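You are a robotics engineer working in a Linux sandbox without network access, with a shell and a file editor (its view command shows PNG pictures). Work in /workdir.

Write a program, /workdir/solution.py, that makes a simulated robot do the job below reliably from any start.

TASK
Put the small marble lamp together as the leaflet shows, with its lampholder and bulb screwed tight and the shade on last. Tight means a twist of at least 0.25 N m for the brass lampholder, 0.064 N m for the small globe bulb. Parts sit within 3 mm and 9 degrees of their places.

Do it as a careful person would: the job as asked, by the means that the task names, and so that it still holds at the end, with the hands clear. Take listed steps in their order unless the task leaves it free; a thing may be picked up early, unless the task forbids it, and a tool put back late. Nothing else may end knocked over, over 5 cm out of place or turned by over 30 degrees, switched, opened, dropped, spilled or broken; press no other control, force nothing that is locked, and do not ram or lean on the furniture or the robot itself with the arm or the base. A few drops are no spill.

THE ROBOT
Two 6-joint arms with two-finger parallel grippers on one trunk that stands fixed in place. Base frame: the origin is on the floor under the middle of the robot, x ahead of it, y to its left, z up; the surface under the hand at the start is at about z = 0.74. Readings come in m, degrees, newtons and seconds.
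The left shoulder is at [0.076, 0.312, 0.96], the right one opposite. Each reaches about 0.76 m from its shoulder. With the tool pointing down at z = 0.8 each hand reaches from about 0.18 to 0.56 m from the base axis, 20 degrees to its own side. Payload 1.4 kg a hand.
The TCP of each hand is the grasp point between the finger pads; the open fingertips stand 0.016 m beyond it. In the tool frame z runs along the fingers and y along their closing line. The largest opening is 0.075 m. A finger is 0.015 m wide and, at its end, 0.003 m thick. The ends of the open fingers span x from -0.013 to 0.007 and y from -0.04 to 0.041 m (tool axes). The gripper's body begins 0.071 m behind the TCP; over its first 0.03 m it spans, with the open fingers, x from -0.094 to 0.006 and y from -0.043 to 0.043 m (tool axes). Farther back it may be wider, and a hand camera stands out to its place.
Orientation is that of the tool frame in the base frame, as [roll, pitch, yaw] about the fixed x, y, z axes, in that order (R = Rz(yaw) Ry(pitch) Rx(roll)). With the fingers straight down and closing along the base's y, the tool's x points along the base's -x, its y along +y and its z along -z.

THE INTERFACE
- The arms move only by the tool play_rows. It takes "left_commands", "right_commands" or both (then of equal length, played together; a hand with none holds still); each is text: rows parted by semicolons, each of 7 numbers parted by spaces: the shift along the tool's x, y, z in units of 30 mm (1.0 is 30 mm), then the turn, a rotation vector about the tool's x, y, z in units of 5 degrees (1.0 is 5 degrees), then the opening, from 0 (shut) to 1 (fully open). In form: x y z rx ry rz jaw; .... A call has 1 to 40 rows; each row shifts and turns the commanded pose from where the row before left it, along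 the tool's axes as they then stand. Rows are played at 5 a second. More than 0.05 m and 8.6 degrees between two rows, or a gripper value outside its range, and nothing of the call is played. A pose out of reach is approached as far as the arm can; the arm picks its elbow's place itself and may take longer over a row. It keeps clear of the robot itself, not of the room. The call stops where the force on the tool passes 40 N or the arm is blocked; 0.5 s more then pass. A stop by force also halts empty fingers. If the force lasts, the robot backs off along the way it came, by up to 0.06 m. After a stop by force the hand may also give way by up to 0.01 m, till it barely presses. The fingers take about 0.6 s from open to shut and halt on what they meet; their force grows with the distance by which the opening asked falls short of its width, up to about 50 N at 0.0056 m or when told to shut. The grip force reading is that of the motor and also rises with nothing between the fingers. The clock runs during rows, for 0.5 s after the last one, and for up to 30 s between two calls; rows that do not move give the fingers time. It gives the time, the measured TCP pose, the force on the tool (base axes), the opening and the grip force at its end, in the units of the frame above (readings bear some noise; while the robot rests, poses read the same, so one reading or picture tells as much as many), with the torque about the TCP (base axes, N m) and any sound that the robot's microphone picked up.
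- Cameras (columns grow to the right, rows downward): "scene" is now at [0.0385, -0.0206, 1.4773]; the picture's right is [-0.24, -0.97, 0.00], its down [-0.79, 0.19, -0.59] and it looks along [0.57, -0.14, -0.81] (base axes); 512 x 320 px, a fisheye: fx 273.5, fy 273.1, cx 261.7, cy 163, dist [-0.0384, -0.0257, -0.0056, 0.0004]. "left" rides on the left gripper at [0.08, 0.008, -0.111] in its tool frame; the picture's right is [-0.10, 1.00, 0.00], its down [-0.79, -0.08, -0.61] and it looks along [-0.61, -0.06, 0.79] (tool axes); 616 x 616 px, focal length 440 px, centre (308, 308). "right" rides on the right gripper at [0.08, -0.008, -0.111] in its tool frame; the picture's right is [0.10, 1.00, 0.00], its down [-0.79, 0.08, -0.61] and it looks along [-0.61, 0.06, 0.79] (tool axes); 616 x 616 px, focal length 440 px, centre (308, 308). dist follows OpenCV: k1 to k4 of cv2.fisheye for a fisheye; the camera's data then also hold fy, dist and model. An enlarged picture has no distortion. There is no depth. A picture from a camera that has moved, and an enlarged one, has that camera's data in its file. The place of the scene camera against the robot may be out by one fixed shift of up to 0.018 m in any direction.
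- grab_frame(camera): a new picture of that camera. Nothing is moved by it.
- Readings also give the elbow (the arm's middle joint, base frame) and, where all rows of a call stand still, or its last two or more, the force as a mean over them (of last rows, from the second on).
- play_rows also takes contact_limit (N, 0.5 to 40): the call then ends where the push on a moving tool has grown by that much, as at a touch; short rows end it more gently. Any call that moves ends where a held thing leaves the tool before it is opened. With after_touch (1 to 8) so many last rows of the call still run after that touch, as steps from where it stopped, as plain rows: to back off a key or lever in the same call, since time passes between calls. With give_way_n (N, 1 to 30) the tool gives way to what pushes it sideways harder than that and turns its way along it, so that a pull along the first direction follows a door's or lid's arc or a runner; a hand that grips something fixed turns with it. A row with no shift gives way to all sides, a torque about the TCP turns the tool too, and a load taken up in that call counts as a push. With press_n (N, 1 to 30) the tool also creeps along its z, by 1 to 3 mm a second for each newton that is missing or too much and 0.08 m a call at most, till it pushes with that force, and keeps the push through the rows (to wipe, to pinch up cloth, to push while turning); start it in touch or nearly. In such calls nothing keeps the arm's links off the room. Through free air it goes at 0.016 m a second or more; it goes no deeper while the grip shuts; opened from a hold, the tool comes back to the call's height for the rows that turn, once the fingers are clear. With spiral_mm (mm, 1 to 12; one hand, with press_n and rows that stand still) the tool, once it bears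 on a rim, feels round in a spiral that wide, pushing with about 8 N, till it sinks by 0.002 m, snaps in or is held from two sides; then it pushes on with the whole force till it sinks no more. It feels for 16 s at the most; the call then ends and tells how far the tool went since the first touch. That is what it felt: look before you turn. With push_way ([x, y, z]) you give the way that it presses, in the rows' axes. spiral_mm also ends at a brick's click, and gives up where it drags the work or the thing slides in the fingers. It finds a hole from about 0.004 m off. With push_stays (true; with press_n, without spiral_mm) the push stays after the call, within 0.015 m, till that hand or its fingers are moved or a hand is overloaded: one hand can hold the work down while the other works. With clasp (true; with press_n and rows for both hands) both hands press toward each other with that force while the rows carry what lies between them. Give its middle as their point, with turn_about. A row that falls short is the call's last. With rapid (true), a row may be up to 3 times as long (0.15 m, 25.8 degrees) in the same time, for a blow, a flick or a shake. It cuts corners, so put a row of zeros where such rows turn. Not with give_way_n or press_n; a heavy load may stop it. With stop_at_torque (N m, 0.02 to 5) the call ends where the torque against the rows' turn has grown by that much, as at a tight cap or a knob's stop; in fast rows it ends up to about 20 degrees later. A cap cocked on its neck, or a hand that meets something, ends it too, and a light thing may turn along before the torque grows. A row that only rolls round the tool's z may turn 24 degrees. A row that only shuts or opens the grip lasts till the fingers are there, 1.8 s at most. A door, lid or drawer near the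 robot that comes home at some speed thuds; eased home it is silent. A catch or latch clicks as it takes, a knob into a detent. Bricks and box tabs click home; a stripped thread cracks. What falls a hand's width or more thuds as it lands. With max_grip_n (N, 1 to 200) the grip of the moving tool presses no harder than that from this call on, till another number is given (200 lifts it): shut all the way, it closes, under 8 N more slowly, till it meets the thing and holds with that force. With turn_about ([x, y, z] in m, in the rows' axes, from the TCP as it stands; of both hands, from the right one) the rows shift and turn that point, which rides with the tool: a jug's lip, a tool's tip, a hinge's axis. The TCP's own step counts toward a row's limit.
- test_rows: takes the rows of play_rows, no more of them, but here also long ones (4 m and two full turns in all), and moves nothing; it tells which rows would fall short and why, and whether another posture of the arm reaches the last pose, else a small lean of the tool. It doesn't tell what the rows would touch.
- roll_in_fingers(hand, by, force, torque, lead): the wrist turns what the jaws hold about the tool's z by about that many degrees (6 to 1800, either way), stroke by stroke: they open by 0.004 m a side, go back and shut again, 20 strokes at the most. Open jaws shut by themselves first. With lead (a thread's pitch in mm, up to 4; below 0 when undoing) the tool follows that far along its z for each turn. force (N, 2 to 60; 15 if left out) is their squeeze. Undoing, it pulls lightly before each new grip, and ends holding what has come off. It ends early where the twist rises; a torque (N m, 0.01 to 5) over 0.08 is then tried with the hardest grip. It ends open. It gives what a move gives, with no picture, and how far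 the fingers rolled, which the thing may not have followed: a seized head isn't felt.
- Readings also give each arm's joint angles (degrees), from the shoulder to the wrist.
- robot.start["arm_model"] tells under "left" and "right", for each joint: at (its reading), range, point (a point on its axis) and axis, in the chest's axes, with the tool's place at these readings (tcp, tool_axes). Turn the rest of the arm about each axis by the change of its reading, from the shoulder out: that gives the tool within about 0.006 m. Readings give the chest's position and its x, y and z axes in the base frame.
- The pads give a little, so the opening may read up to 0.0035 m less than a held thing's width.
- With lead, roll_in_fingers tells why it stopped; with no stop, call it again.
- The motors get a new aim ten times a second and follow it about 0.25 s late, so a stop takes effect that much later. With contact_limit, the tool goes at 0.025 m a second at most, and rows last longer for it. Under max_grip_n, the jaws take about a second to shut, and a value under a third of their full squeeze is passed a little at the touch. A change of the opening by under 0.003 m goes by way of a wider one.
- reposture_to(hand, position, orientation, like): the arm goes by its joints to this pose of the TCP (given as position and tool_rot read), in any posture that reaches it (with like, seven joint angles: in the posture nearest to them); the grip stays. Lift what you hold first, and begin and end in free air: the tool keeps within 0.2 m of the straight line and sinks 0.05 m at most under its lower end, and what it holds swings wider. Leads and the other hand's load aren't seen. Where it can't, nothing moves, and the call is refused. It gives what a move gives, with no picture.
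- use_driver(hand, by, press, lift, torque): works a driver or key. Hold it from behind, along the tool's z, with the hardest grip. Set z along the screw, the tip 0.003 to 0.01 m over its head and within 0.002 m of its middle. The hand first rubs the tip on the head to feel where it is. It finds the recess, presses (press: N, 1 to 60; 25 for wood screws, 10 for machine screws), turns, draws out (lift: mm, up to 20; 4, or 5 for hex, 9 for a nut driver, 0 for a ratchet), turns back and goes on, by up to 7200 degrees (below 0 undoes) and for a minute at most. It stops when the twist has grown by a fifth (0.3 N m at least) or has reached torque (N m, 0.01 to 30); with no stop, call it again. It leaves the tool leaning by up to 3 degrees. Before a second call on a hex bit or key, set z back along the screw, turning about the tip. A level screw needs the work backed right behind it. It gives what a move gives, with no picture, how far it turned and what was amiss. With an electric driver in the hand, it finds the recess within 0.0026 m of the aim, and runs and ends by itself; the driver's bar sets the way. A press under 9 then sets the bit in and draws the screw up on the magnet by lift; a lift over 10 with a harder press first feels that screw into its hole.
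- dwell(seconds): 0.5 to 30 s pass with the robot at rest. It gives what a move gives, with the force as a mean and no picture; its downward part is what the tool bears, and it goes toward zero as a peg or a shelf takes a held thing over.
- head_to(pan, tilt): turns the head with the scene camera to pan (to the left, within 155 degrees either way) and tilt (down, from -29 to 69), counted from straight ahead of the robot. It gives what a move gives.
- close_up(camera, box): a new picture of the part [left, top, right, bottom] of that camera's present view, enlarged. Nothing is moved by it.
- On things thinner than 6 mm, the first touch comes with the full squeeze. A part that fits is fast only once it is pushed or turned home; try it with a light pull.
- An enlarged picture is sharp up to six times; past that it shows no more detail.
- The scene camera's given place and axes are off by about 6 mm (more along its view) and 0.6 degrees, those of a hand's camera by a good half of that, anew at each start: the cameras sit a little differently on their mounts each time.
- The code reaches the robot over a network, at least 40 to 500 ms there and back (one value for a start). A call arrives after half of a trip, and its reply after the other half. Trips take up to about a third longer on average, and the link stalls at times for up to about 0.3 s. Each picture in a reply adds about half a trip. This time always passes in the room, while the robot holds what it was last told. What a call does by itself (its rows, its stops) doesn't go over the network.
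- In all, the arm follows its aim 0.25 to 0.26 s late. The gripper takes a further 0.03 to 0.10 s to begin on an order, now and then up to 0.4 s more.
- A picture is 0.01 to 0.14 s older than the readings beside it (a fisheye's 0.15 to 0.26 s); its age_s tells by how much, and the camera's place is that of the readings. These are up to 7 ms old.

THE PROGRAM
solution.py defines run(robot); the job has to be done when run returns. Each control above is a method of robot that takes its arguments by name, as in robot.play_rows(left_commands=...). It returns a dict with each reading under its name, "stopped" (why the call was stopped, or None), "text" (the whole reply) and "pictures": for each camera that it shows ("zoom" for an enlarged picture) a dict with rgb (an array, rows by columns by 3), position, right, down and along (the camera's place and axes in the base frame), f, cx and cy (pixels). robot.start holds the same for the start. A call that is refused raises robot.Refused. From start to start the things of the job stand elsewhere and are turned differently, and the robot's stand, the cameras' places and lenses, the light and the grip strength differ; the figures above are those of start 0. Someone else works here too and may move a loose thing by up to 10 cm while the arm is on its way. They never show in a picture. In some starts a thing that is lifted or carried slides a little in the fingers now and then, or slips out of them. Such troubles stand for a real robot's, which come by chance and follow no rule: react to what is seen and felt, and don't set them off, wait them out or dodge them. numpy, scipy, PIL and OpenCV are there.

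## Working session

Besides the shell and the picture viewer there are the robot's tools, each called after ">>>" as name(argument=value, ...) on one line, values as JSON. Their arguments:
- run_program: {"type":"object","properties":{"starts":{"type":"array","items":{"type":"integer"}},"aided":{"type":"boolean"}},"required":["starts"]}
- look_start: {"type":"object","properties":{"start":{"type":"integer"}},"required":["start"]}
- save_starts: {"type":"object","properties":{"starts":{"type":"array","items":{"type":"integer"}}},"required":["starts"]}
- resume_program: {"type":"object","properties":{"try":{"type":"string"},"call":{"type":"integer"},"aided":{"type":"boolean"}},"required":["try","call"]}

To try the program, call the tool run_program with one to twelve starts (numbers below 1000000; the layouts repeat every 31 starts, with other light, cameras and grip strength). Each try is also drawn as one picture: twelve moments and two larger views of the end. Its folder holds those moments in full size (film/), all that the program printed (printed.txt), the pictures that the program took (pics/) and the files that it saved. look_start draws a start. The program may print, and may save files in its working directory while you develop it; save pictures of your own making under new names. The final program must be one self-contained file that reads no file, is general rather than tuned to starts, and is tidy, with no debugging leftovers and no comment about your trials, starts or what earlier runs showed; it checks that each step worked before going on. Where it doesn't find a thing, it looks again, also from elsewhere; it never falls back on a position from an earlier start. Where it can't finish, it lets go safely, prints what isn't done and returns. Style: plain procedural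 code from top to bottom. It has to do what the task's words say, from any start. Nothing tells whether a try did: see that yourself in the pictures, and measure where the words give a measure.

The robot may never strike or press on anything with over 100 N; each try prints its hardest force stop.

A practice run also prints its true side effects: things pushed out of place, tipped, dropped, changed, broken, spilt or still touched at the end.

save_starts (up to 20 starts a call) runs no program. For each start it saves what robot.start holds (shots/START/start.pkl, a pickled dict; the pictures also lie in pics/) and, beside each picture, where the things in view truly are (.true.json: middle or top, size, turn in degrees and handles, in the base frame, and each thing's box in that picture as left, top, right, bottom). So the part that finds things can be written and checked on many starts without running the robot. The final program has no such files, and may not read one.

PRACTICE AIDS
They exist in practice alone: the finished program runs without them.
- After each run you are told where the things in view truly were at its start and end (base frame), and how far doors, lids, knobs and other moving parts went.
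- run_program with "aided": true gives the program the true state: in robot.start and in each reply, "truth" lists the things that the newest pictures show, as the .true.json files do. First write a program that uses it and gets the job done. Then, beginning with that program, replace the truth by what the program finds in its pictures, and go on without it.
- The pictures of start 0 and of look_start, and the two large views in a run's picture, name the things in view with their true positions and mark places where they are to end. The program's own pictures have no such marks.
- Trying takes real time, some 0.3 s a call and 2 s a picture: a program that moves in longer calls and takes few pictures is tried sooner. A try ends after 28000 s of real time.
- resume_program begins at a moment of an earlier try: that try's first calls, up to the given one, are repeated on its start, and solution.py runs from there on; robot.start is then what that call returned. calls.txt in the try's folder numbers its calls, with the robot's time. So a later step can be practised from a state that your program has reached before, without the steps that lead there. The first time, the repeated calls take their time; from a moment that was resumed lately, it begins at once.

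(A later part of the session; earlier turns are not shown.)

```bash
cd /workdir; ls; wc -l src/*.py; cp -r src src_047; for s in 186 187 188 189 190 191 192 193 194 195 196 197; do echo "== $s"; grep -E "DROP|OK|LOST|attempt|TROUBLE" runs/047_start$s/log.txt | cut -c1-170; done
```

```text
pics
runs
shots
solution.py
src
src_031
src_037
src_039
src_040
src_041
src_042
src_043
start0
tools
v
    83 src/10_base.py
    51 src/15_parts.py
    78 src/20_shapes.py
   203 src/30_vision.py
   171 src/35_find.py
   168 src/40_arm.py
   266 src/50_motion.py
   360 src/60_look.py
   142 src/70_plan.py
   297 src/80_job.py
   126 src/90_debug.py
    53 src/x0.py
   169 src/x1.py
    15 src/x10.py
     4 src/x11.py
    51 src/x12.py
    32 src/x2.py
    30 src/x3.py
    24 src/x4.py
    30 src/x5.py
    22 src/x6.py
    11 src/x7.py
    14 src/x8.py
    36 src/x9.py
  2436 total
== 186
[42] DROP band [524.1 145.3 896.2] yaw 0.6 lean 0.8 mode 0.03
[85] OK band 1
[125] DROP band [514.4 350.1 835.7] yaw -0.5 lean 0.5 mode 0.24
[160] OK band 1
[198] DROP green [513.6 -59.7 940.3] yaw 21.9 lean 0.2 mode 0.79
[238] OK green 1
    attempt(w, empty_hands); attempt(w, back_off); survey(w)
  File "solution.py", line 1994, in attempt
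== 187
[42] DROP band [339.6  -1.7 948.4] yaw -0.1 lean 0.1 mode 0.78
[84] OK band 1
[84] attempt: there is no free place for the band
[97] DROP band [412.1 -65.6 927.7] yaw -139.3 lean 34.5 mode 0.49
[123] TROUBLE the right hand touches something ['assemble', 'fit_part', 'take', 'settle']
[123] attempt: the right hand touches something
[144] TROUBLE the right hand touches something ['assemble', 'fit_part', 'take', 'settle']
[144] attempt: the right hand touches something
[189] OK band 3
[225] DROP green [405.1 -75.7 922.2] yaw 2.2 lean 0.5 mode 0.76
[264] OK green 1
[299] DROP band [343.4 -27.  909.9] yaw -0.0 lean 0.4 mode 0.79
[340] OK band 1
[375] DROP band [440.1 350.3 882. ] yaw -0.0 lean 0.5 mode 0.31
[391] TROUBLE the band lies askew ['assemble', 'fit_part', 'take']
[391] attempt: the band lies askew
[414] TROUBLE the left hand touches something ['assemble', 'fit_part', 'take', 'settle']
[414] attempt: the left hand touches something
[438] TROUBLE no hand can take the band ['assemble', 'fit_part', 'take']
[438] attempt: no hand can take the band
[454] TROUBLE the band isn't where it should be ['assemble', 'fit_part', 'take', 'check_look']
[454] attempt: the band isn't where it should be
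[467] TROUBLE the band lies askew ['assemble', 'fit_part', 'take']
[467] attempt: the band lies askew
[467] LOST band
[490] DROP green [346.5   3.6 923. ] yaw 29.7 lean 0.1 mode 0.73
[525] OK green 1
[558] DROP green [466.2 242.1 893.7] yaw 29.1 lean 0.4 mode 0.20
[574] TROUBLE the green lies askew ['assemble', 'fit_part', 'take']
[574] attempt: the green lies askew
[596] TROUBLE the left hand touches something ['assemble', 'fit_part', 'take', 'settle']
[596] attempt: the left hand touches something
[616] TROUBLE the green lies askew ['assemble', 'fit_part', 'take']
[616] attempt: the green lies askew
[636] TROUBLE the left hand touches something ['assemble', 'fit_part', 'take', 'settle']
[636] attempt: the left hand touches something
[658] TROUBLE the left hand touches something ['assemble', 'fit_part', 'take', 'settle']
[658] attempt: the left hand touches something
[658] LOST green
== 188
[47] DROP green [302.3  63.1 934.9] yaw 21.7 lean 0.2 mode 0.48
[86] OK green 1
[86] attempt: there is no free place for the green
[99] DROP green [298.3  76.7 922.2] yaw 140.3 lean 42.0 mode 0.79
[139] OK band 1
[174] DROP band [333.7 -20.6 945.2] yaw 0.1 lean 0.7 mode 0.45
[215] OK band 1
[250] DROP band [467.5 281.8 914.6] yaw 0.2 lean 0.5 mode 0.11
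[287] OK band 1
[320] DROP green [411.  392.3 838.7] yaw -17.1 lean 0.3 mode 0.02
[355] OK green 1
[392] DROP green [285.4  35.  941.3] yaw -89.8 lean 0.6 mode 0.76
[415] TROUBLE the left arm stopped: out of reach ['assemble', 'fit_part', 'take', 'lower', 'steer', 'move']
[415] attempt: the left arm stopped: out of reach
[437] TROUBLE the left arm stopped: out of reach ['assemble', 'fit_part', 'take', 'lower', 'steer', 'move']
[437] attempt: the left arm stopped: out of reach
[462] TROUBLE the left hand touches something ['assemble', 'fit_part', 'take', 'settle']
[462] attempt: the left hand touches something
[479] TROUBLE the left hand touches something ['assemble', 'fit_part', 'take', 'settle']
[479] attempt: the left hand touches something
[495] TROUBLE the left hand touches something ['assemble', 'fit_part', 'take', 'settle']
[495] attempt: the left hand touches something
[495] LOST green
[508] NO DROP the left hand touches something
[520] NO DROP the left hand touches something
== 189
[46] DROP band [ 485.6 -103.3  930.5] yaw -0.2 lean 0.3 mode 0.52
[60] TROUBLE no hand can take the band ['assemble', 'fit_part', 'take']
[60] attempt: no hand can take the band
[81] TROUBLE the band isn't where it should be ['assemble', 'fit_part', 'take', 'check_look']
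[81] attempt: the band isn't where it should be
[157] OK band 3
[191] DROP green [449.5 231.1 838.5] yaw -22.4 lean 0.1 mode 0.40
[229] OK green 1
[265] DROP green [318.7 -45.9 971.6] yaw -105.5 lean 0.2 mode 0.61
[303] OK green 1
[337] DROP band [ 366.  -136.1  930.1] yaw -0.1 lean 0.3 mode 0.53
[380] OK band 1
[418] DROP green [275.4  18.9 922.8] yaw -135.3 lean 0.7 mode 0.98
[471] OK green 1
[508] DROP band [322.2 -21.7 925.5] yaw 0.0 lean 0.5 mode 0.73
[560] TROUBLE the band isn't where it should be ['assemble', 'fit_part', 'take', 'check_look']
[560] attempt: the band isn't where it should be
[592] OK band 2
[634] DROP band [526.4 278.3 917.4] yaw -44.6 lean 0.1 mode 0.02
[650] TROUBLE the band lies askew ['assemble', 'fit_part', 'take']
[650] attempt: the band lies askew
[683] OK band 2
[717] DROP band [489.2 290.4 884.8] yaw 149.4 lean 0.6 mode 0.02
[733] TROUBLE the band lies askew ['assemble', 'fit_part', 'take']
[733] attempt: the band lies askew
[769] OK band 2
== 190
[44] DROP green [446.5 226.7 846.3] yaw -40.1 lean 0.4 mode 0.44
[78] OK green 1
[110] DROP band [424.3 203.6 910.4] yaw 0.0 lean 0.4 mode 0.23
[149] OK band 1
[182] DROP band [473.  112.4 874.3] yaw 0.1 lean 0.2 mode 0.43
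[201] TROUBLE the band isn't where it should be ['assemble', 'fit_part', 'take', 'check_look']
[201] attempt: the band isn't where it should be
[233] OK band 2
[269] DROP green [ 285.3 -130.5  928.6] yaw -59.7 lean 0.4 mode 0.65
[305] OK green 1
    attempt(w, empty_hands); attempt(w, back_off); survey(w)
  File "solution.py", line 1994, in attempt
== 191
[43] DROP band [513.5 165.3 867.5] yaw 0.1 lean 0.7 mode 0.29
[62] TROUBLE the band isn't where it should be ['assemble', 'fit_part', 'take', 'check_look']
[62] attempt: the band isn't where it should be
[78] TROUBLE the band isn't where it should be ['assemble', 'fit_part', 'take', 'check_look']
[78] attempt: the band isn't where it should be
[95] TROUBLE the band lies askew ['assemble', 'fit_part', 'take']
[95] attempt: the band lies askew
[130] OK band 4
[170] DROP green [532.5 189.  846.3] yaw -43.5 lean 0.4 mode 0.12
[189] TROUBLE the green isn't where it should be ['assemble', 'fit_part', 'take', 'check_look']
[189] attempt: the green isn't where it should be
[205] TROUBLE the green isn't where it should be ['assemble', 'fit_part', 'take', 'check_look']
[205] attempt: the green isn't where it should be
[222] TROUBLE the green lies askew ['assemble', 'fit_part', 'take']
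[222] attempt: the green lies askew
[252] OK green 4
[287] DROP band [447.  285.4 875. ] yaw -0.4 lean 0.2 mode 0.01
[310] TROUBLE the band isn't where it should be ['assemble', 'fit_part', 'take', 'check_look']
[310] attempt: the band isn't where it should be
[324] TROUBLE the band lies askew ['assemble', 'fit_part', 'take']
[324] attempt: the band lies askew
[354] TROUBLE the band isn't where it should be ['assemble', 'fit_part', 'take', 'check_look']
[354] attempt: the band isn't where it should be
[370] TROUBLE the band isn't where it should be ['assemble', 'fit_part', 'take', 'check_look']
[370] attempt: the band isn't where it should be
[383] TROUBLE the band lies askew ['assemble', 'fit_part', 'take']
[383] attempt: the band lies askew
[383] LOST band
[403] DROP green [335.1 -29.6 906.1] yaw -75.6 lean 0.2 mode 0.53
[459] OK green 1
[496] DROP green [293.6 226.  919.1] yaw 74.6 lean 0.7 mode 0.97
[532] OK green 1
== 192
[45] DROP green [478.3  48.6 859.7] yaw -14.5 lean 0.5 mode 0.02
[114] OK green 1
[156] DROP band [338.5 -67.4 941.3] yaw -0.0 lean 0.5 mode 0.59
[197] OK band 1
[237] DROP band [471.4 132.5 933.8] yaw -0.5 lean 0.1 mode 0.15
[270] OK band 1
[299] NO DROP the band isn't where it should be
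[327] DROP green [496.1 107.6 845.4] yaw -15.4 lean 0.2 mode 0.12
[369] OK green 1
[395] NO DROP the band isn't where it should be
[416] DROP green [460.6 191.1 920.7] yaw -1.2 lean 0.3 mode 0.29
[432] TROUBLE the green lies askew ['assemble', 'fit_part', 'take']
[432] attempt: the green lies askew
[476] OK green 2
[502] NO DROP the band isn't where it should be
== 193
[45] DROP green [536.4 338.  873.7] yaw -11.9 lean 0.3 mode 0.33
[82] OK green 1
[121] DROP band [504.1 290.7 840.8] yaw 0.7 lean 1.6 mode 0.32
[158] OK band 1
[199] DROP green [524.3 -25.7 937.5] yaw 13.7 lean 0.3 mode 0.68
[244] OK green 1
[278] DROP band [562.2 278.3 921.4] yaw 0.8 lean 0.9 mode 0.11
[294] TROUBLE the band lies askew ['assemble', 'fit_part', 'take']
[294] attempt: the band lies askew
[336] OK band 2
[365] NO DROP the left hand touches something
[384] NO DROP the left hand touches something
[407] DROP green [361.3 -18.4 926.8] yaw 74.7 lean 0.4 mode 0.56
[424] TROUBLE the green lies askew ['assemble', 'fit_part', 'take']
[424] attempt: the green lies askew
[457] OK green 2
[488] NO DROP the left hand touches something
== 194
[42] DROP band [545.2 274.9 890.8] yaw 0.4 lean 0.6 mode 0.38
[61] TROUBLE the band isn't where it should be ['assemble', 'fit_part', 'take', 'check_look']
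[61] attempt: the band isn't where it should be
[77] TROUBLE the band isn't where it should be ['assemble', 'fit_part', 'take', 'check_look']
[77] attempt: the band isn't where it should be
[93] TROUBLE no hand can take the band ['assemble', 'fit_part', 'take']
[93] attempt: no hand can take the band
[103] TROUBLE no hand can take the band ['assemble', 'fit_part', 'take']
[103] attempt: no hand can take the band
[112] TROUBLE no hand can take the band ['assemble', 'fit_part', 'take']
[112] attempt: no hand can take the band
[112] LOST band
[133] DROP green [408.5  13.6 946.9] yaw 3.8 lean 0.3 mode 0.68
[175] OK green 1
[201] NO DROP the green isn't where it should be
[223] DROP green [567.6 259.6 899.1] yaw 38.6 lean 0.6 mode 0.81
[239] TROUBLE the green lies askew ['assemble', 'fit_part', 'take']
[239] attempt: the green lies askew
[280] OK green 2
[280] attempt: there is no free place for the green
== 195
[43] DROP band [556.1 272.3 890.1] yaw 0.6 lean 0.7 mode 0.97
[62] TROUBLE the band isn't where it should be ['assemble', 'fit_part', 'take', 'check_look']
[62] attempt: the band isn't where it should be
[132] OK band 2
[167] DROP band [515.9 214.  872. ] yaw 1.2 lean 0.9 mode 0.27
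[233] OK band 1
[271] DROP green [558.9 253.9 907.8] yaw 15.2 lean 0.1 mode 0.22
[336] OK green 1
[371] DROP green [499.1  33.4 916.8] yaw 16.8 lean 0.2 mode 0.59
[412] OK green 1
[446] DROP green [583.6 364.5 926.3] yaw 45.3 lean 0.4 mode 0.18
[482] OK green 1
[518] DROP band [411.8 -75.9 969.3] yaw -29.8 lean 0.5 mode 0.77
[556] OK band 1
[556] attempt: there is no free place for the band
[569] DROP band [ 425.8 -122.1  953.9] yaw -138.5 lean 40.4 mode 0.52
[638] OK band 1
[676] DROP band [442.7  54.2 915.8] yaw 59.9 lean 0.8 mode 0.67
[719] OK band 1
== 196
[48] DROP band [462.1 360.6 838. ] yaw 1.3 lean 0.6 mode 0.01
[64] TROUBLE the band lies askew ['assemble', 'fit_part', 'take']
[64] attempt: the band lies askew
[85] TROUBLE the left hand touches something ['assemble', 'fit_part', 'take', 'settle']
[85] attempt: the left hand touches something
[105] TROUBLE the band lies askew ['assemble', 'fit_part', 'take']
[105] attempt: the band lies askew
[125] TROUBLE the left hand touches something ['assemble', 'fit_part', 'take', 'settle']
[125] attempt: the left hand touches something
[152] TROUBLE the left arm stopped: stopped in row 3 (left hand): the held thing left the tool; the commanded pose is now the measured one ['assemble', 'fit_part', 'take'
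[152] attempt: the left arm stopped: stopped in row 3 (left hand): the held thing left the tool; the commanded pose is now the measured one
[152] LOST band
[183] DROP green [470.4 131.8 834.4] yaw -11.5 lean 0.7 mode 0.25
[220] OK green 1
[258] NO DROP the left arm stopped: stopped in row 13 (left hand): the held thing left the tool; the commanded pose is now the measured one
[284] NO DROP the right arm stopped: stopped in row 18 (right hand): the held thing left the tool; the commanded pose is now the measured one
== 197
[46] DROP band [486.3 134.8 850. ] yaw 0.8 lean 0.9 mode 0.37
[65] TROUBLE the band isn't where it should be ['assemble', 'fit_part', 'take', 'check_look']
[65] attempt: the band isn't where it should be
[79] TROUBLE the band lies askew ['assemble', 'fit_part', 'take']
[79] attempt: the band lies askew
[128] OK band 3
[167] DROP band [523.3 163.  929.2] yaw 0.4 lean 0.7 mode 0.14
[183] TROUBLE the band lies askew ['assemble', 'fit_part', 'take']
[183] attempt: the band lies askew
[223] OK band 2
[256] DROP band [ 327.6 -128.6  921. ] yaw -5.4 lean 0.6 mode 0.58
[284] TROUBLE the right hand touches something ['assemble', 'fit_part', 'take', 'settle']
[284] attempt: the right hand touches something
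[308] TROUBLE the right hand touches something ['assemble', 'fit_part', 'take', 'settle']
[308] attempt: the right hand touches something
[337] TROUBLE the band isn't where it should be ['assemble', 'fit_part', 'take', 'check_look']
[337] attempt: the band isn't where it should be
[359] TROUBLE the right hand touches something ['assemble', 'fit_part', 'take', 'settle']
[359] attempt: the right hand touches something
[374] TROUBLE the band lies askew ['assemble', 'fit_part', 'take']
[374] attempt: the band lies askew
[374] LOST band
[395] DROP green [416.6  -2.8 911.2] yaw -21.3 lean 0.2 mode 0.59
[437] OK green 1
[474] DROP green [343.2  91.4 907.8] yaw 43.8 lean 0.6 mode 0.88
[512] OK green 1
[550] DROP green [485.1 113.6 854.2] yaw 14.2 lean 0.4 mode 0.23
[566] TROUBLE the green lies askew ['assemble', 'fit_part', 'take']
[566] attempt: the green lies askew
[599] OK green 2
```

```bash
cd /workdir; cat src/10_base.py src/15_parts.py src/80_job.py
```

```text
"""Put the small marble lamp together with two soft arms, guided by model fits in the cameras' pictures.

Poses are 4 x 4 matrices in metres. A twist is [shift, rotation vector] about a given point.
The origin of a part is the middle of its underside.
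"""
from itertools import product

import cv2
import numpy as np
from scipy.spatial import ConvexHull
from scipy.spatial.transform import Rotation

MM = 0.001
DEG = np.pi / 180
TABLE = 0.74
UP = np.array([0.0, 0.0, 1.0])
HANDS = ("left", "right")
SIDE = {"left": 1, "right": -1}
OTHER = {"left": "right", "right": "left"}


# ---------------------------------------------------------------- poses

def rot(vector):
    return cv2.Rodrigues(np.asarray(vector, float))[0]


def rotvec(R):
    return Rotation.from_matrix(R).as_rotvec()


def pose(p=(0, 0, 0), R=np.eye(3)):
    T = np.eye(4)
    T[:3, :3], T[:3, 3] = R, p
    return T


def upright(p, yaw=0.0):
    return pose(p, rot(UP * yaw))


def inv(T):
    return pose(-T[:3, :3].T @ T[:3, 3], T[:3, :3].T)


def apply(T, points):
    return np.asarray(points, float) @ T[:3, :3].T + T[:3, 3]


def raised(T, height):
    return pose(UP * height) @ T


def twisted(T, twist, about):
    R = rot(twist[3:])
    return pose(about + twist[:3] - R @ about, R) @ T


def twist_between(A, B, about):
    """The twist that takes pose A to pose B."""
    D = B @ inv(A)
    return np.r_[apply(D, about) - about, rotvec(D[:3, :3])]


def yaw_of(T):
    return np.arctan2(-T[0, 1], T[1, 1])


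def lean_of(T):
    return np.arccos(np.clip(T[2, 2], -1, 1))


def wrap(angle, period=2 * np.pi):
    return (angle + period / 2) % period - period / 2


def unit(v):
    return v / (np.linalg.norm(v, axis=-1, keepdims=True) + 1e-12)


def tool_axes(yaw, slant):
    """Fingers closing level, pointing toward the heading yaw, slanted away from straight down."""
    return rot(UP * yaw) @ np.diag([-1.0, 1.0, -1.0]) @ rot([0, -slant, 0])


# ---------------------------------------------------------------- the lamp

ORDER = ["taper", "band", "green", "band", "green", "band", "flared", "holder", "bulb", "shade"]
EXTRAS = ["leaflet", "foot", "tray", "ring"]
SLABS = ["band", "green"]

# Heights over the table: of the tray's ridges, the foot's plate and the rod's top; of each part's underside
# where it ends up, and where it first meets the lamp.
RIDGE, PLATE, ROD_TOP = 0.015, 0.024, 0.191
SEAT = np.array([24, 84, 89, 103, 108, 122, 127, 177, 199, 193]) * MM
ENTRY = [ROD_TOP] * 8 + [0.215, 0.263]

# The turn that leaves a part the same (degrees); its weight and the force to grip it with (newtons); how far it
# tends to slide ahead between the fingers (millimetres) and to roll, pitch and swivel there (degrees).
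PARTS = {kind: dict(zip(("alike", "weight", "force", "slide", "wobble"), row)) for kind, row in {
    "taper": (90, 2.8, 50, 3.0, (1, 3, 1)),
    "band": (90, 0.5, 30, 3.0, (0.8, 0.8, 0.8)),
    "green": (90, 0.4, 30, 3.0, (1, 2, 1)),
    "flared": (90, 2.2, 50, 3.0, (1, 3, 1)),
    "holder": (15, 1.5, 35, 3.0, (1, 3, 1)),
    "bulb": (15, 0.2, 20, 3.0, (4, 1.5, 4)),
    "shade": (120, 0.6, 25, 0.7, (2, 3, 6)),
}.items()}

# How to hold a part that rests at a certain tilt (millimetres, degrees). The hand stops to look at the hover
# height, then lays a point of the tool (pad) on a point of the part (spot), at one of the slants against the part.
TIP, PAD = (6, 0, 16), (-2, 0, 7)
HOLDS = [dict(zip(("kind", "tilt", "width", "hover", "pad", "spot", "slants"), row)) for row in [
    ("taper", 0, 40, 45, TIP, (0, 0, 46), (-40, 75)),
    ("taper", 97.6, 45, 65, PAD, (0, 0, 35), (-150, 150)),
    ("band", 0, 38, 40, TIP, (-2, 0, 0.5), (0, 75)),
    ("band", 90, 38, 50, (3, 0, 12), (0, 0, 2.5), (0, 150)),
    ("green", 0, 36, 40, (0, 0, 12), (2, 0, 10), (-40, 75)),
    ("green", 90, 36, 50, (0, 0, 11), (0, 0, 7), (-150, 150)),
    ("flared", 0, 50, 45, PAD, (2, 0, 48), (-40, 75)),
    ("flared", 82, 47, 65, PAD, (0, 0, 32), (-150, 150)),
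    ("flared", 180, 45, 65, PAD, (0, 0, 24), (80, 280)),
    ("holder", 0, 42, 42, (-1, 0, 11), (1.5, 0, 33.5), (-40, 75)),
    ("holder", 56.7, 42, 60, (-1, 0, 11), (0, 0, 33.5), (-40, 75)),
    ("holder", 112, 56, 65, PAD, (0, 0, 20.5), (80, 280)),
    ("holder", 180, 56, 60, PAD, (0, 0, 20.5), (80, 280)),
    ("bulb", 0, 40, 52, (-1, 0, 5), (0, 0, 44), (-40, 75)),
    ("bulb", 71.4, 40, 52, (-1, 0, 5), (0, 0, 44), (-130, 130)),
    ("shade", 0, 3, 52, (-10, 0, -10), (0, 74, 98), (0, 75)),
]]

# Length and pitch of the threads, and the twist (N m, beyond that of running free) at which they are left.
THREADS = {"holder": {"length": 5.5 * MM, "pitch": 1.25 * MM, "tight": 0.3},
           "bulb": {"length": 8.7 * MM, "pitch": 2.8 * MM, "tight": 0.14}}


# ---------------------------------------------------------------- handling the parts

def holds(arm):
    return abs(arm["opening"] / MM + 1.5 - arm["hold"]["width"]) < 5 and arm["opening"] > 0.4 * MM


def check_hold(arm):
    if not holds(arm):
        raise RuntimeError(f"the {arm['hold']['kind']} isn't between the fingers")


def check_look(w, arm, focus, **options):
    if look(w, arm, focus, **options) or screened(true_pose(arm), middle_of(focus), []) > 0.3:
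        return
    move(w, arm, [arm["aim"]])
    if not look(w, arm, focus, **options):
        raise RuntimeError(f"the {focus['kind']}{' or the held part' if arm['held'] else ''} isn't where it should be")


def close_on(w, arm, part):
    set_jaw(w, arm, 0, max_grip_n=PARTS[part["kind"]]["force"])
    check_hold(arm)
    arm["held"] = part


def take(w):
    """Grip the next part, and lift it unless it is on the rod or in its thread already. Returns the arm."""
    kind = ORDER[w["done"]]
    if not things_of(w, kind):
        search(w, kind)
    parts = [part for part in things_of(w, kind) if on_lamp(w, part)] or things_of(w, kind)
    if not parts:
        raise RuntimeError(f"the {kind} isn't in sight")
    choices = [(*best_grasp(w, part, T), part, T) for part in parts for T in like_poses(part)]
    cost, arm, grasp, part, part["T"] = min(choices, key=lambda entry: entry[0])
    if np.isinf(cost):
        raise RuntimeError(f"no hand can take the {kind}")
    w["tried"].append((arm["name"], part["T"] @ grasp))
    park(w, w[OTHER[arm["name"]]])
    arm["hold"] = hold_for(kind, part["T"])
    arm["jaw"], hover = open_width(arm["hold"]), arm["hold"]["hover"] * MM
    travel(w, arm, raised(part["T"] @ grasp, hover))
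    if w["done"] in w["troubles"] and not on_lamp(w, part) and lies_askew(w, arm, part):
        raise RuntimeError(f"the {kind} lies askew")
    check_look(w, arm, part)
    settle(w, arm, raised(part["T"] @ grasp, hover - 0.015), 2 * MM)
    if lower(w, arm, raised(part["T"] @ grasp, 3 * MM), 0.012, force=6) > 4 * MM:
        raise RuntimeError(f"the hand can't get down to the {kind}")
    check_look(w, arm, part)
    settle(w, arm, part["T"] @ grasp)
    close_on(w, arm, part)
    arm["grip"], arm["load"], arm["aim"] = inv(true_pose(arm)) @ part["T"], PARTS[kind]["weight"], arm["read"]
    if kind == "shade" or not on_lamp(w, part):
        lift(w, arm, 0.085 if on_lamp(w, part) else 0.04)
        check_hold(arm)
    return arm


def put_down(w, arm):
    part, spot = arm["held"], best_spot(w, arm)
    travel(w, arm, raised(spot @ inv(arm["grip"]), 0.03))
    look(w, arm, part, from_head=True)
    settle(w, arm, raised(spot @ inv(arm["grip"]), 0.015), 2 * MM)
    lower(w, arm, raised(spot @ inv(arm["grip"]), -0.01), 0.004, guided=True, force=3.5)
    bear_down(w, arm, 0.3)
    let_go(w, arm, open_width(arm["hold"]))
    part["T"] = twisted(spot, twist_between(spot, part["T"], spot[:3, 3]) * [1, 1, 0, 0, 0, 1], spot[:3, 3])
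    lift(w, arm, arm["hold"]["hover"] * MM)


def tool_for(w, arm, yaw, height):
    """Where the tool must be for the held part to stand on the lamp's axis."""
    return w["lamp"]["T"] @ upright(UP * height, yaw) @ inv(arm["grip"])


def line_up(w, arm, yaw):
    """Hold the part over the lamp, looking and correcting till a new look changes nothing."""
    entry = ENTRY[w["done"]]
    travel(w, arm, tool_for(w, arm, yaw, entry + 0.022))
    for count in range(4):
        check_hold(arm)
        before = arm["held"]["T"]
        check_look(w, arm, w["lamp"], from_head=True)
        if arm["held"]["kind"] == "shade":
            see_spokes(w, arm["held"])
        change = twist_between(before, arm["held"]["T"], before[:3, 3])
        settle(w, arm, tool_for(w, arm, yaw, entry + 0.007), 1.3 * MM)
        if count and np.linalg.norm(change[:3]) < 1.5 * MM and abs(change[5]) < 2 * DEG:
            return


def rub_round(w, arm, yaw, radius, guided):
    """Press the held part lightly on what it has caught on, and take it once round the lamp's axis with a wiggle."""
    part, about = arm["held"], arm["held"]["T"][:3, 3]
    way = twist_between(arm["read"], reading_for(arm, tool_for(w, arm, yaw, height_of(part))), about)
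    middle = twisted(arm["read"], way * (0.5 if guided else 1), about)
    arm["load"] = PARTS[part["kind"]]["weight"] - (2.2 if guided else 1.3)
    move(w, arm, [twisted(middle, radius * np.array([np.cos(a), np.sin(a), 0, 0, 0, 12 * np.sin(2 * a)]), about)
                  for a in np.arange(13) * np.pi / 6] + [middle])
    arm["load"] = PARTS[part["kind"]]["weight"]


def hop(w, arm, yaw, grip, count):
    """Lift the held part off what it has caught on, and bring it over the next spot of a widening spiral."""
    height, angle = height_of(arm["held"]), count * 137.5 * DEG
    arm["aim"], arm["grip"] = arm["read"], grip @ pose(rot(UP * angle) @ [1.5 * MM * np.sqrt(count + 2), 0, 0])
    lift(w, arm, 5 * MM)
    settle(w, arm, tool_for(w, arm, yaw, height + 5 * MM), 1.3 * MM)


def slide_on(w, arm, yaw):
    """Lower the held part onto the lamp, as far as it goes without turning."""
    step, kind = w["done"], arm["held"]["kind"]
    rest = SEAT[step] + (THREADS[kind]["length"] if kind in THREADS else drop_of(step, inv(arm["grip"])))
    on_rod, stages = ENTRY[step] == ROD_TOP, [(ENTRY[step] - 0.008, 0.004, False)]
    if kind not in THREADS:
        stages += [(ENTRY[step] - 0.03, 0.007, on_rod), (rest + 0.006, 0.016 if on_rod else 0.008, on_rod)]
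    for height, stride, guided in stages:
        grip, count = arm["grip"], 0
        while lower(w, arm, tool_for(w, arm, yaw, height), stride, guided) > 4 * MM:
            if count == (3 if kind == "bulb" else 12):
                raise RuntimeError(f"the {kind} doesn't go down")
            if kind == "shade":
                hop(w, arm, yaw, grip, count)
            else:
                rub_round(w, arm, yaw, (2 + count % 4.5) * MM, guided)
            count += 1
    lower(w, arm, tool_for(w, arm, yaw, rest - 1 * MM), 0.004, guided=True)


def grip_anew(w, arm, yaw, first, height):
    """Open the fingers, swing them back round the part to the start of a stroke, and close them."""
    part = arm["held"]
    let_go(w, arm, open_width(arm["hold"]) - 0.004)
    move(w, arm, [reading_for(arm, tool_for(w, arm, turn, height)) for turn in [*np.linspace(yaw, first, 13), first]])
    for _ in range(3):
        settle(w, arm, tool_for(w, arm, first, height), 2.5 * MM)
        set_jaw(w, arm, 0, max_grip_n=PARTS[part["kind"]]["force"])
        if holds(arm):
            break
        let_go(w, arm, open_width(arm["hold"]) - 0.004)
        arm["grip"] = arm["grip"] @ pose(-UP * 2.5 * MM)
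        lift(w, arm, 2.5 * MM)
    check_hold(arm)
    arm["held"] = part


def screw_in(w, arm, yaw):
    """Turn the held part clockwise, notch by notch and stroke by stroke, till the twist says that it is tight."""
    part, seat = arm["held"], SEAT[w["done"]]
    check_look(w, arm, w["lamp"], from_head=True)
    if np.linalg.norm(part["T"][:2, 3] - w["lamp"]["T"][:2, 3]) > 5 * MM or lean_of(part["T"]) > 10 * DEG:
        rise_clear(w, arm)
        raise RuntimeError(f"the {part['kind']} has missed its thread")
    thread, height = THREADS[part["kind"]], min(height_of(part), seat + THREADS[part["kind"]]["length"])
    first, last = best_stroke(w, arm, yaw)
    twists = [0.05] * 5
    while min(*twists[-2:], np.mean(twists[-4:])) < min(np.median(twists), 0.2) + thread["tight"]:
        if height < seat - 1.5 * thread["pitch"]:
            raise RuntimeError(f"the {part['kind']} doesn't get tight")
        if yaw < last + 2 * DEG:
            grip_anew(w, arm, yaw, first, max(height, seat))
            yaw = first
        angle = min(yaw - last, NOTCH if twists[-1] < np.median(twists) + 0.09 else 3 * DEG)
        yaw, height, arm["load"] = yaw - angle, height - thread["pitch"] * angle / (2 * np.pi), -1.0
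        move(w, arm, [reading_for(arm, tool_for(w, arm, yaw, max(height, seat)))])
        twists.append(arm["twist"])


def leave(w, arm, yaw):
    """Let go of the part on the lamp, see where it sits, and take the hand away."""
    part = arm["held"]
    if part["kind"] not in THREADS:
        bear_down(w, arm, 0.5)
    let_go(w, arm, open_width(arm["hold"]))
    part["T"] = w["lamp"]["T"] @ upright(UP * SEAT[w["done"]], yaw)
    rise_clear(w, arm)
    check_look(w, arm, part, from_head=True)
    if part["kind"] == "shade":
        park(w, arm)
        see_spokes(w, part)


def rise_clear(w, arm):
    """Go straight up, till the hand and its load are above what stands near."""
    now = true_pose(arm)[:3, 3]
    near = [thing for thing in things_but(w, arm["held"]) if np.linalg.norm(thing["T"][:2, 3] - now[:2]) < 0.11]
    top = max([levels_of(thing).max() for thing in near if thing["kind"] != "leaflet"] + [TABLE + 0.02])
    lowest = min(now[2] - 0.02, levels_of(arm["held"]).min() if arm["held"] else np.inf)
    if lowest < top + 0.01:
        lift(w, arm, top + 0.015 - lowest)


def seated_part(w):
    """The part of the present step, if it has been seen in its place on the lamp."""
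    for part in things_of(w, ORDER[w["done"]]):
        off = inv(raised(w["lamp"]["T"], SEAT[w["done"]])) @ part["T"]
        turned_right = part["kind"] != "shade" or abs(wrap(yaw_of(off), 120 * DEG)) < 6.5 * DEG
        if on_lamp(w, part) and abs(off[2, 3]) < 4 * MM and lean_of(off) < 4 * DEG and turned_right:
            return part
    return None


def fit_part(w):
    """Bring the next part from wherever it is to its place on the lamp."""
    kind, arm = ORDER[w["done"]], next((w[hand] for hand in HANDS if w[hand]["held"]), None)
    if arm or kind in THREADS or not seated_part(w):
        arm = arm or take(w)
        for _ in range(3):
            if best_yaw(w, arm) is None and not on_lamp(w, arm["held"]):
                put_down(w, arm)
                arm = take(w)
        if on_lamp(w, arm["held"]):
            yaw = like_turn(kind, inv(w["lamp"]["T"]) @ arm["held"]["T"])
        else:
            yaw = best_yaw(w, arm)
            if yaw is None:
                raise RuntimeError(f"no hand can bring the {kind} to the lamp")
            line_up(w, arm, yaw)
        slide_on(w, arm, yaw)
        if kind in THREADS:
            screw_in(w, arm, yaw)
        leave(w, arm, yaw)
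    part = seated_part(w)
    if not part:
        raise RuntimeError(f"the {kind} doesn't sit right")
    w["things"] = things_but(w, part)
    w["lamp"]["shape"] = w["lamp"]["shape"] + lifted(part["shape"], SEAT[w["done"]])
    w["done"], w["tried"] = w["done"] + 1, []


# ---------------------------------------------------------------- the job

def back_off(w):
    """After a trouble: open the fingers unless they carry a part that is free to come along, and take the arms away."""
    for arm in (w[hand] for hand in HANDS):
        part = arm["held"]
        if part and (not holds(arm) or (on_lamp(w, part) and part["kind"] != "shade")):
            w["things"] = things_but(w, part)
            let_go(w, arm, open_width(arm["hold"]))
        elif not part and arm["jaw"] == 0:
            let_go(w, arm, arm["opening"] + 0.022)
        rise_clear(w, arm)
    for hand in HANDS:
        park(w, w[hand])


def new_world(robot):
    w = {"robot": robot, "things": [], "scene": np.eye(4), "lamp": {"shape": SHAPES["foot"]}, "done": 0, "tried": [],
         "troubles": []}
    for hand in HANDS:
        w[hand] = new_arm(hand, robot.start)
    robot.head_to(pan=0, tilt=60)
    return w


def empty_hands(w):
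    for arm in (w[hand] for hand in HANDS if w[hand]["held"]):
        put_down(w, arm)
        park(w, arm)


def assemble(w):
    """Go on with the lamp from wherever things stand. A part that gives trouble again is sought and taken anew."""
    kind, troubles = ORDER[w["done"]], w["troubles"].count(w["done"])
    back_off(w)
    survey(w)
    if troubles > 1:
        empty_hands(w)
    for hand in HANDS[::-1]:
        if not w[hand]["calibrated"]:
            park(w, w[OTHER[hand]])
            calibrate(w, w[hand])
    if troubles in (3, 6, 9):
        w["things"] = things_but(w, *[part for part in things_of(w, kind) if not on_lamp(w, part)])
        search(w, kind)
    while w["done"] < len(ORDER):
        fit_part(w)


def attempt(w, work):
    try:
        work(w)
    except (RuntimeError, w["robot"].Refused) as trouble:
        print(f"After {w['done']} of {len(ORDER)} parts: {trouble}.")
        w["troubles"].append(w["done"])


def run(robot):
    w = new_world(robot)
    while w["done"] < len(ORDER) and w["troubles"].count(w["done"]) < 12:
        attempt(w, assemble)
    for work in (back_off, empty_hands, back_off):
        attempt(w, work)
    print("The lamp is put together." if w["done"] == len(ORDER) else f"Not fitted: {', '.join(ORDER[w['done']:])}.")
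```

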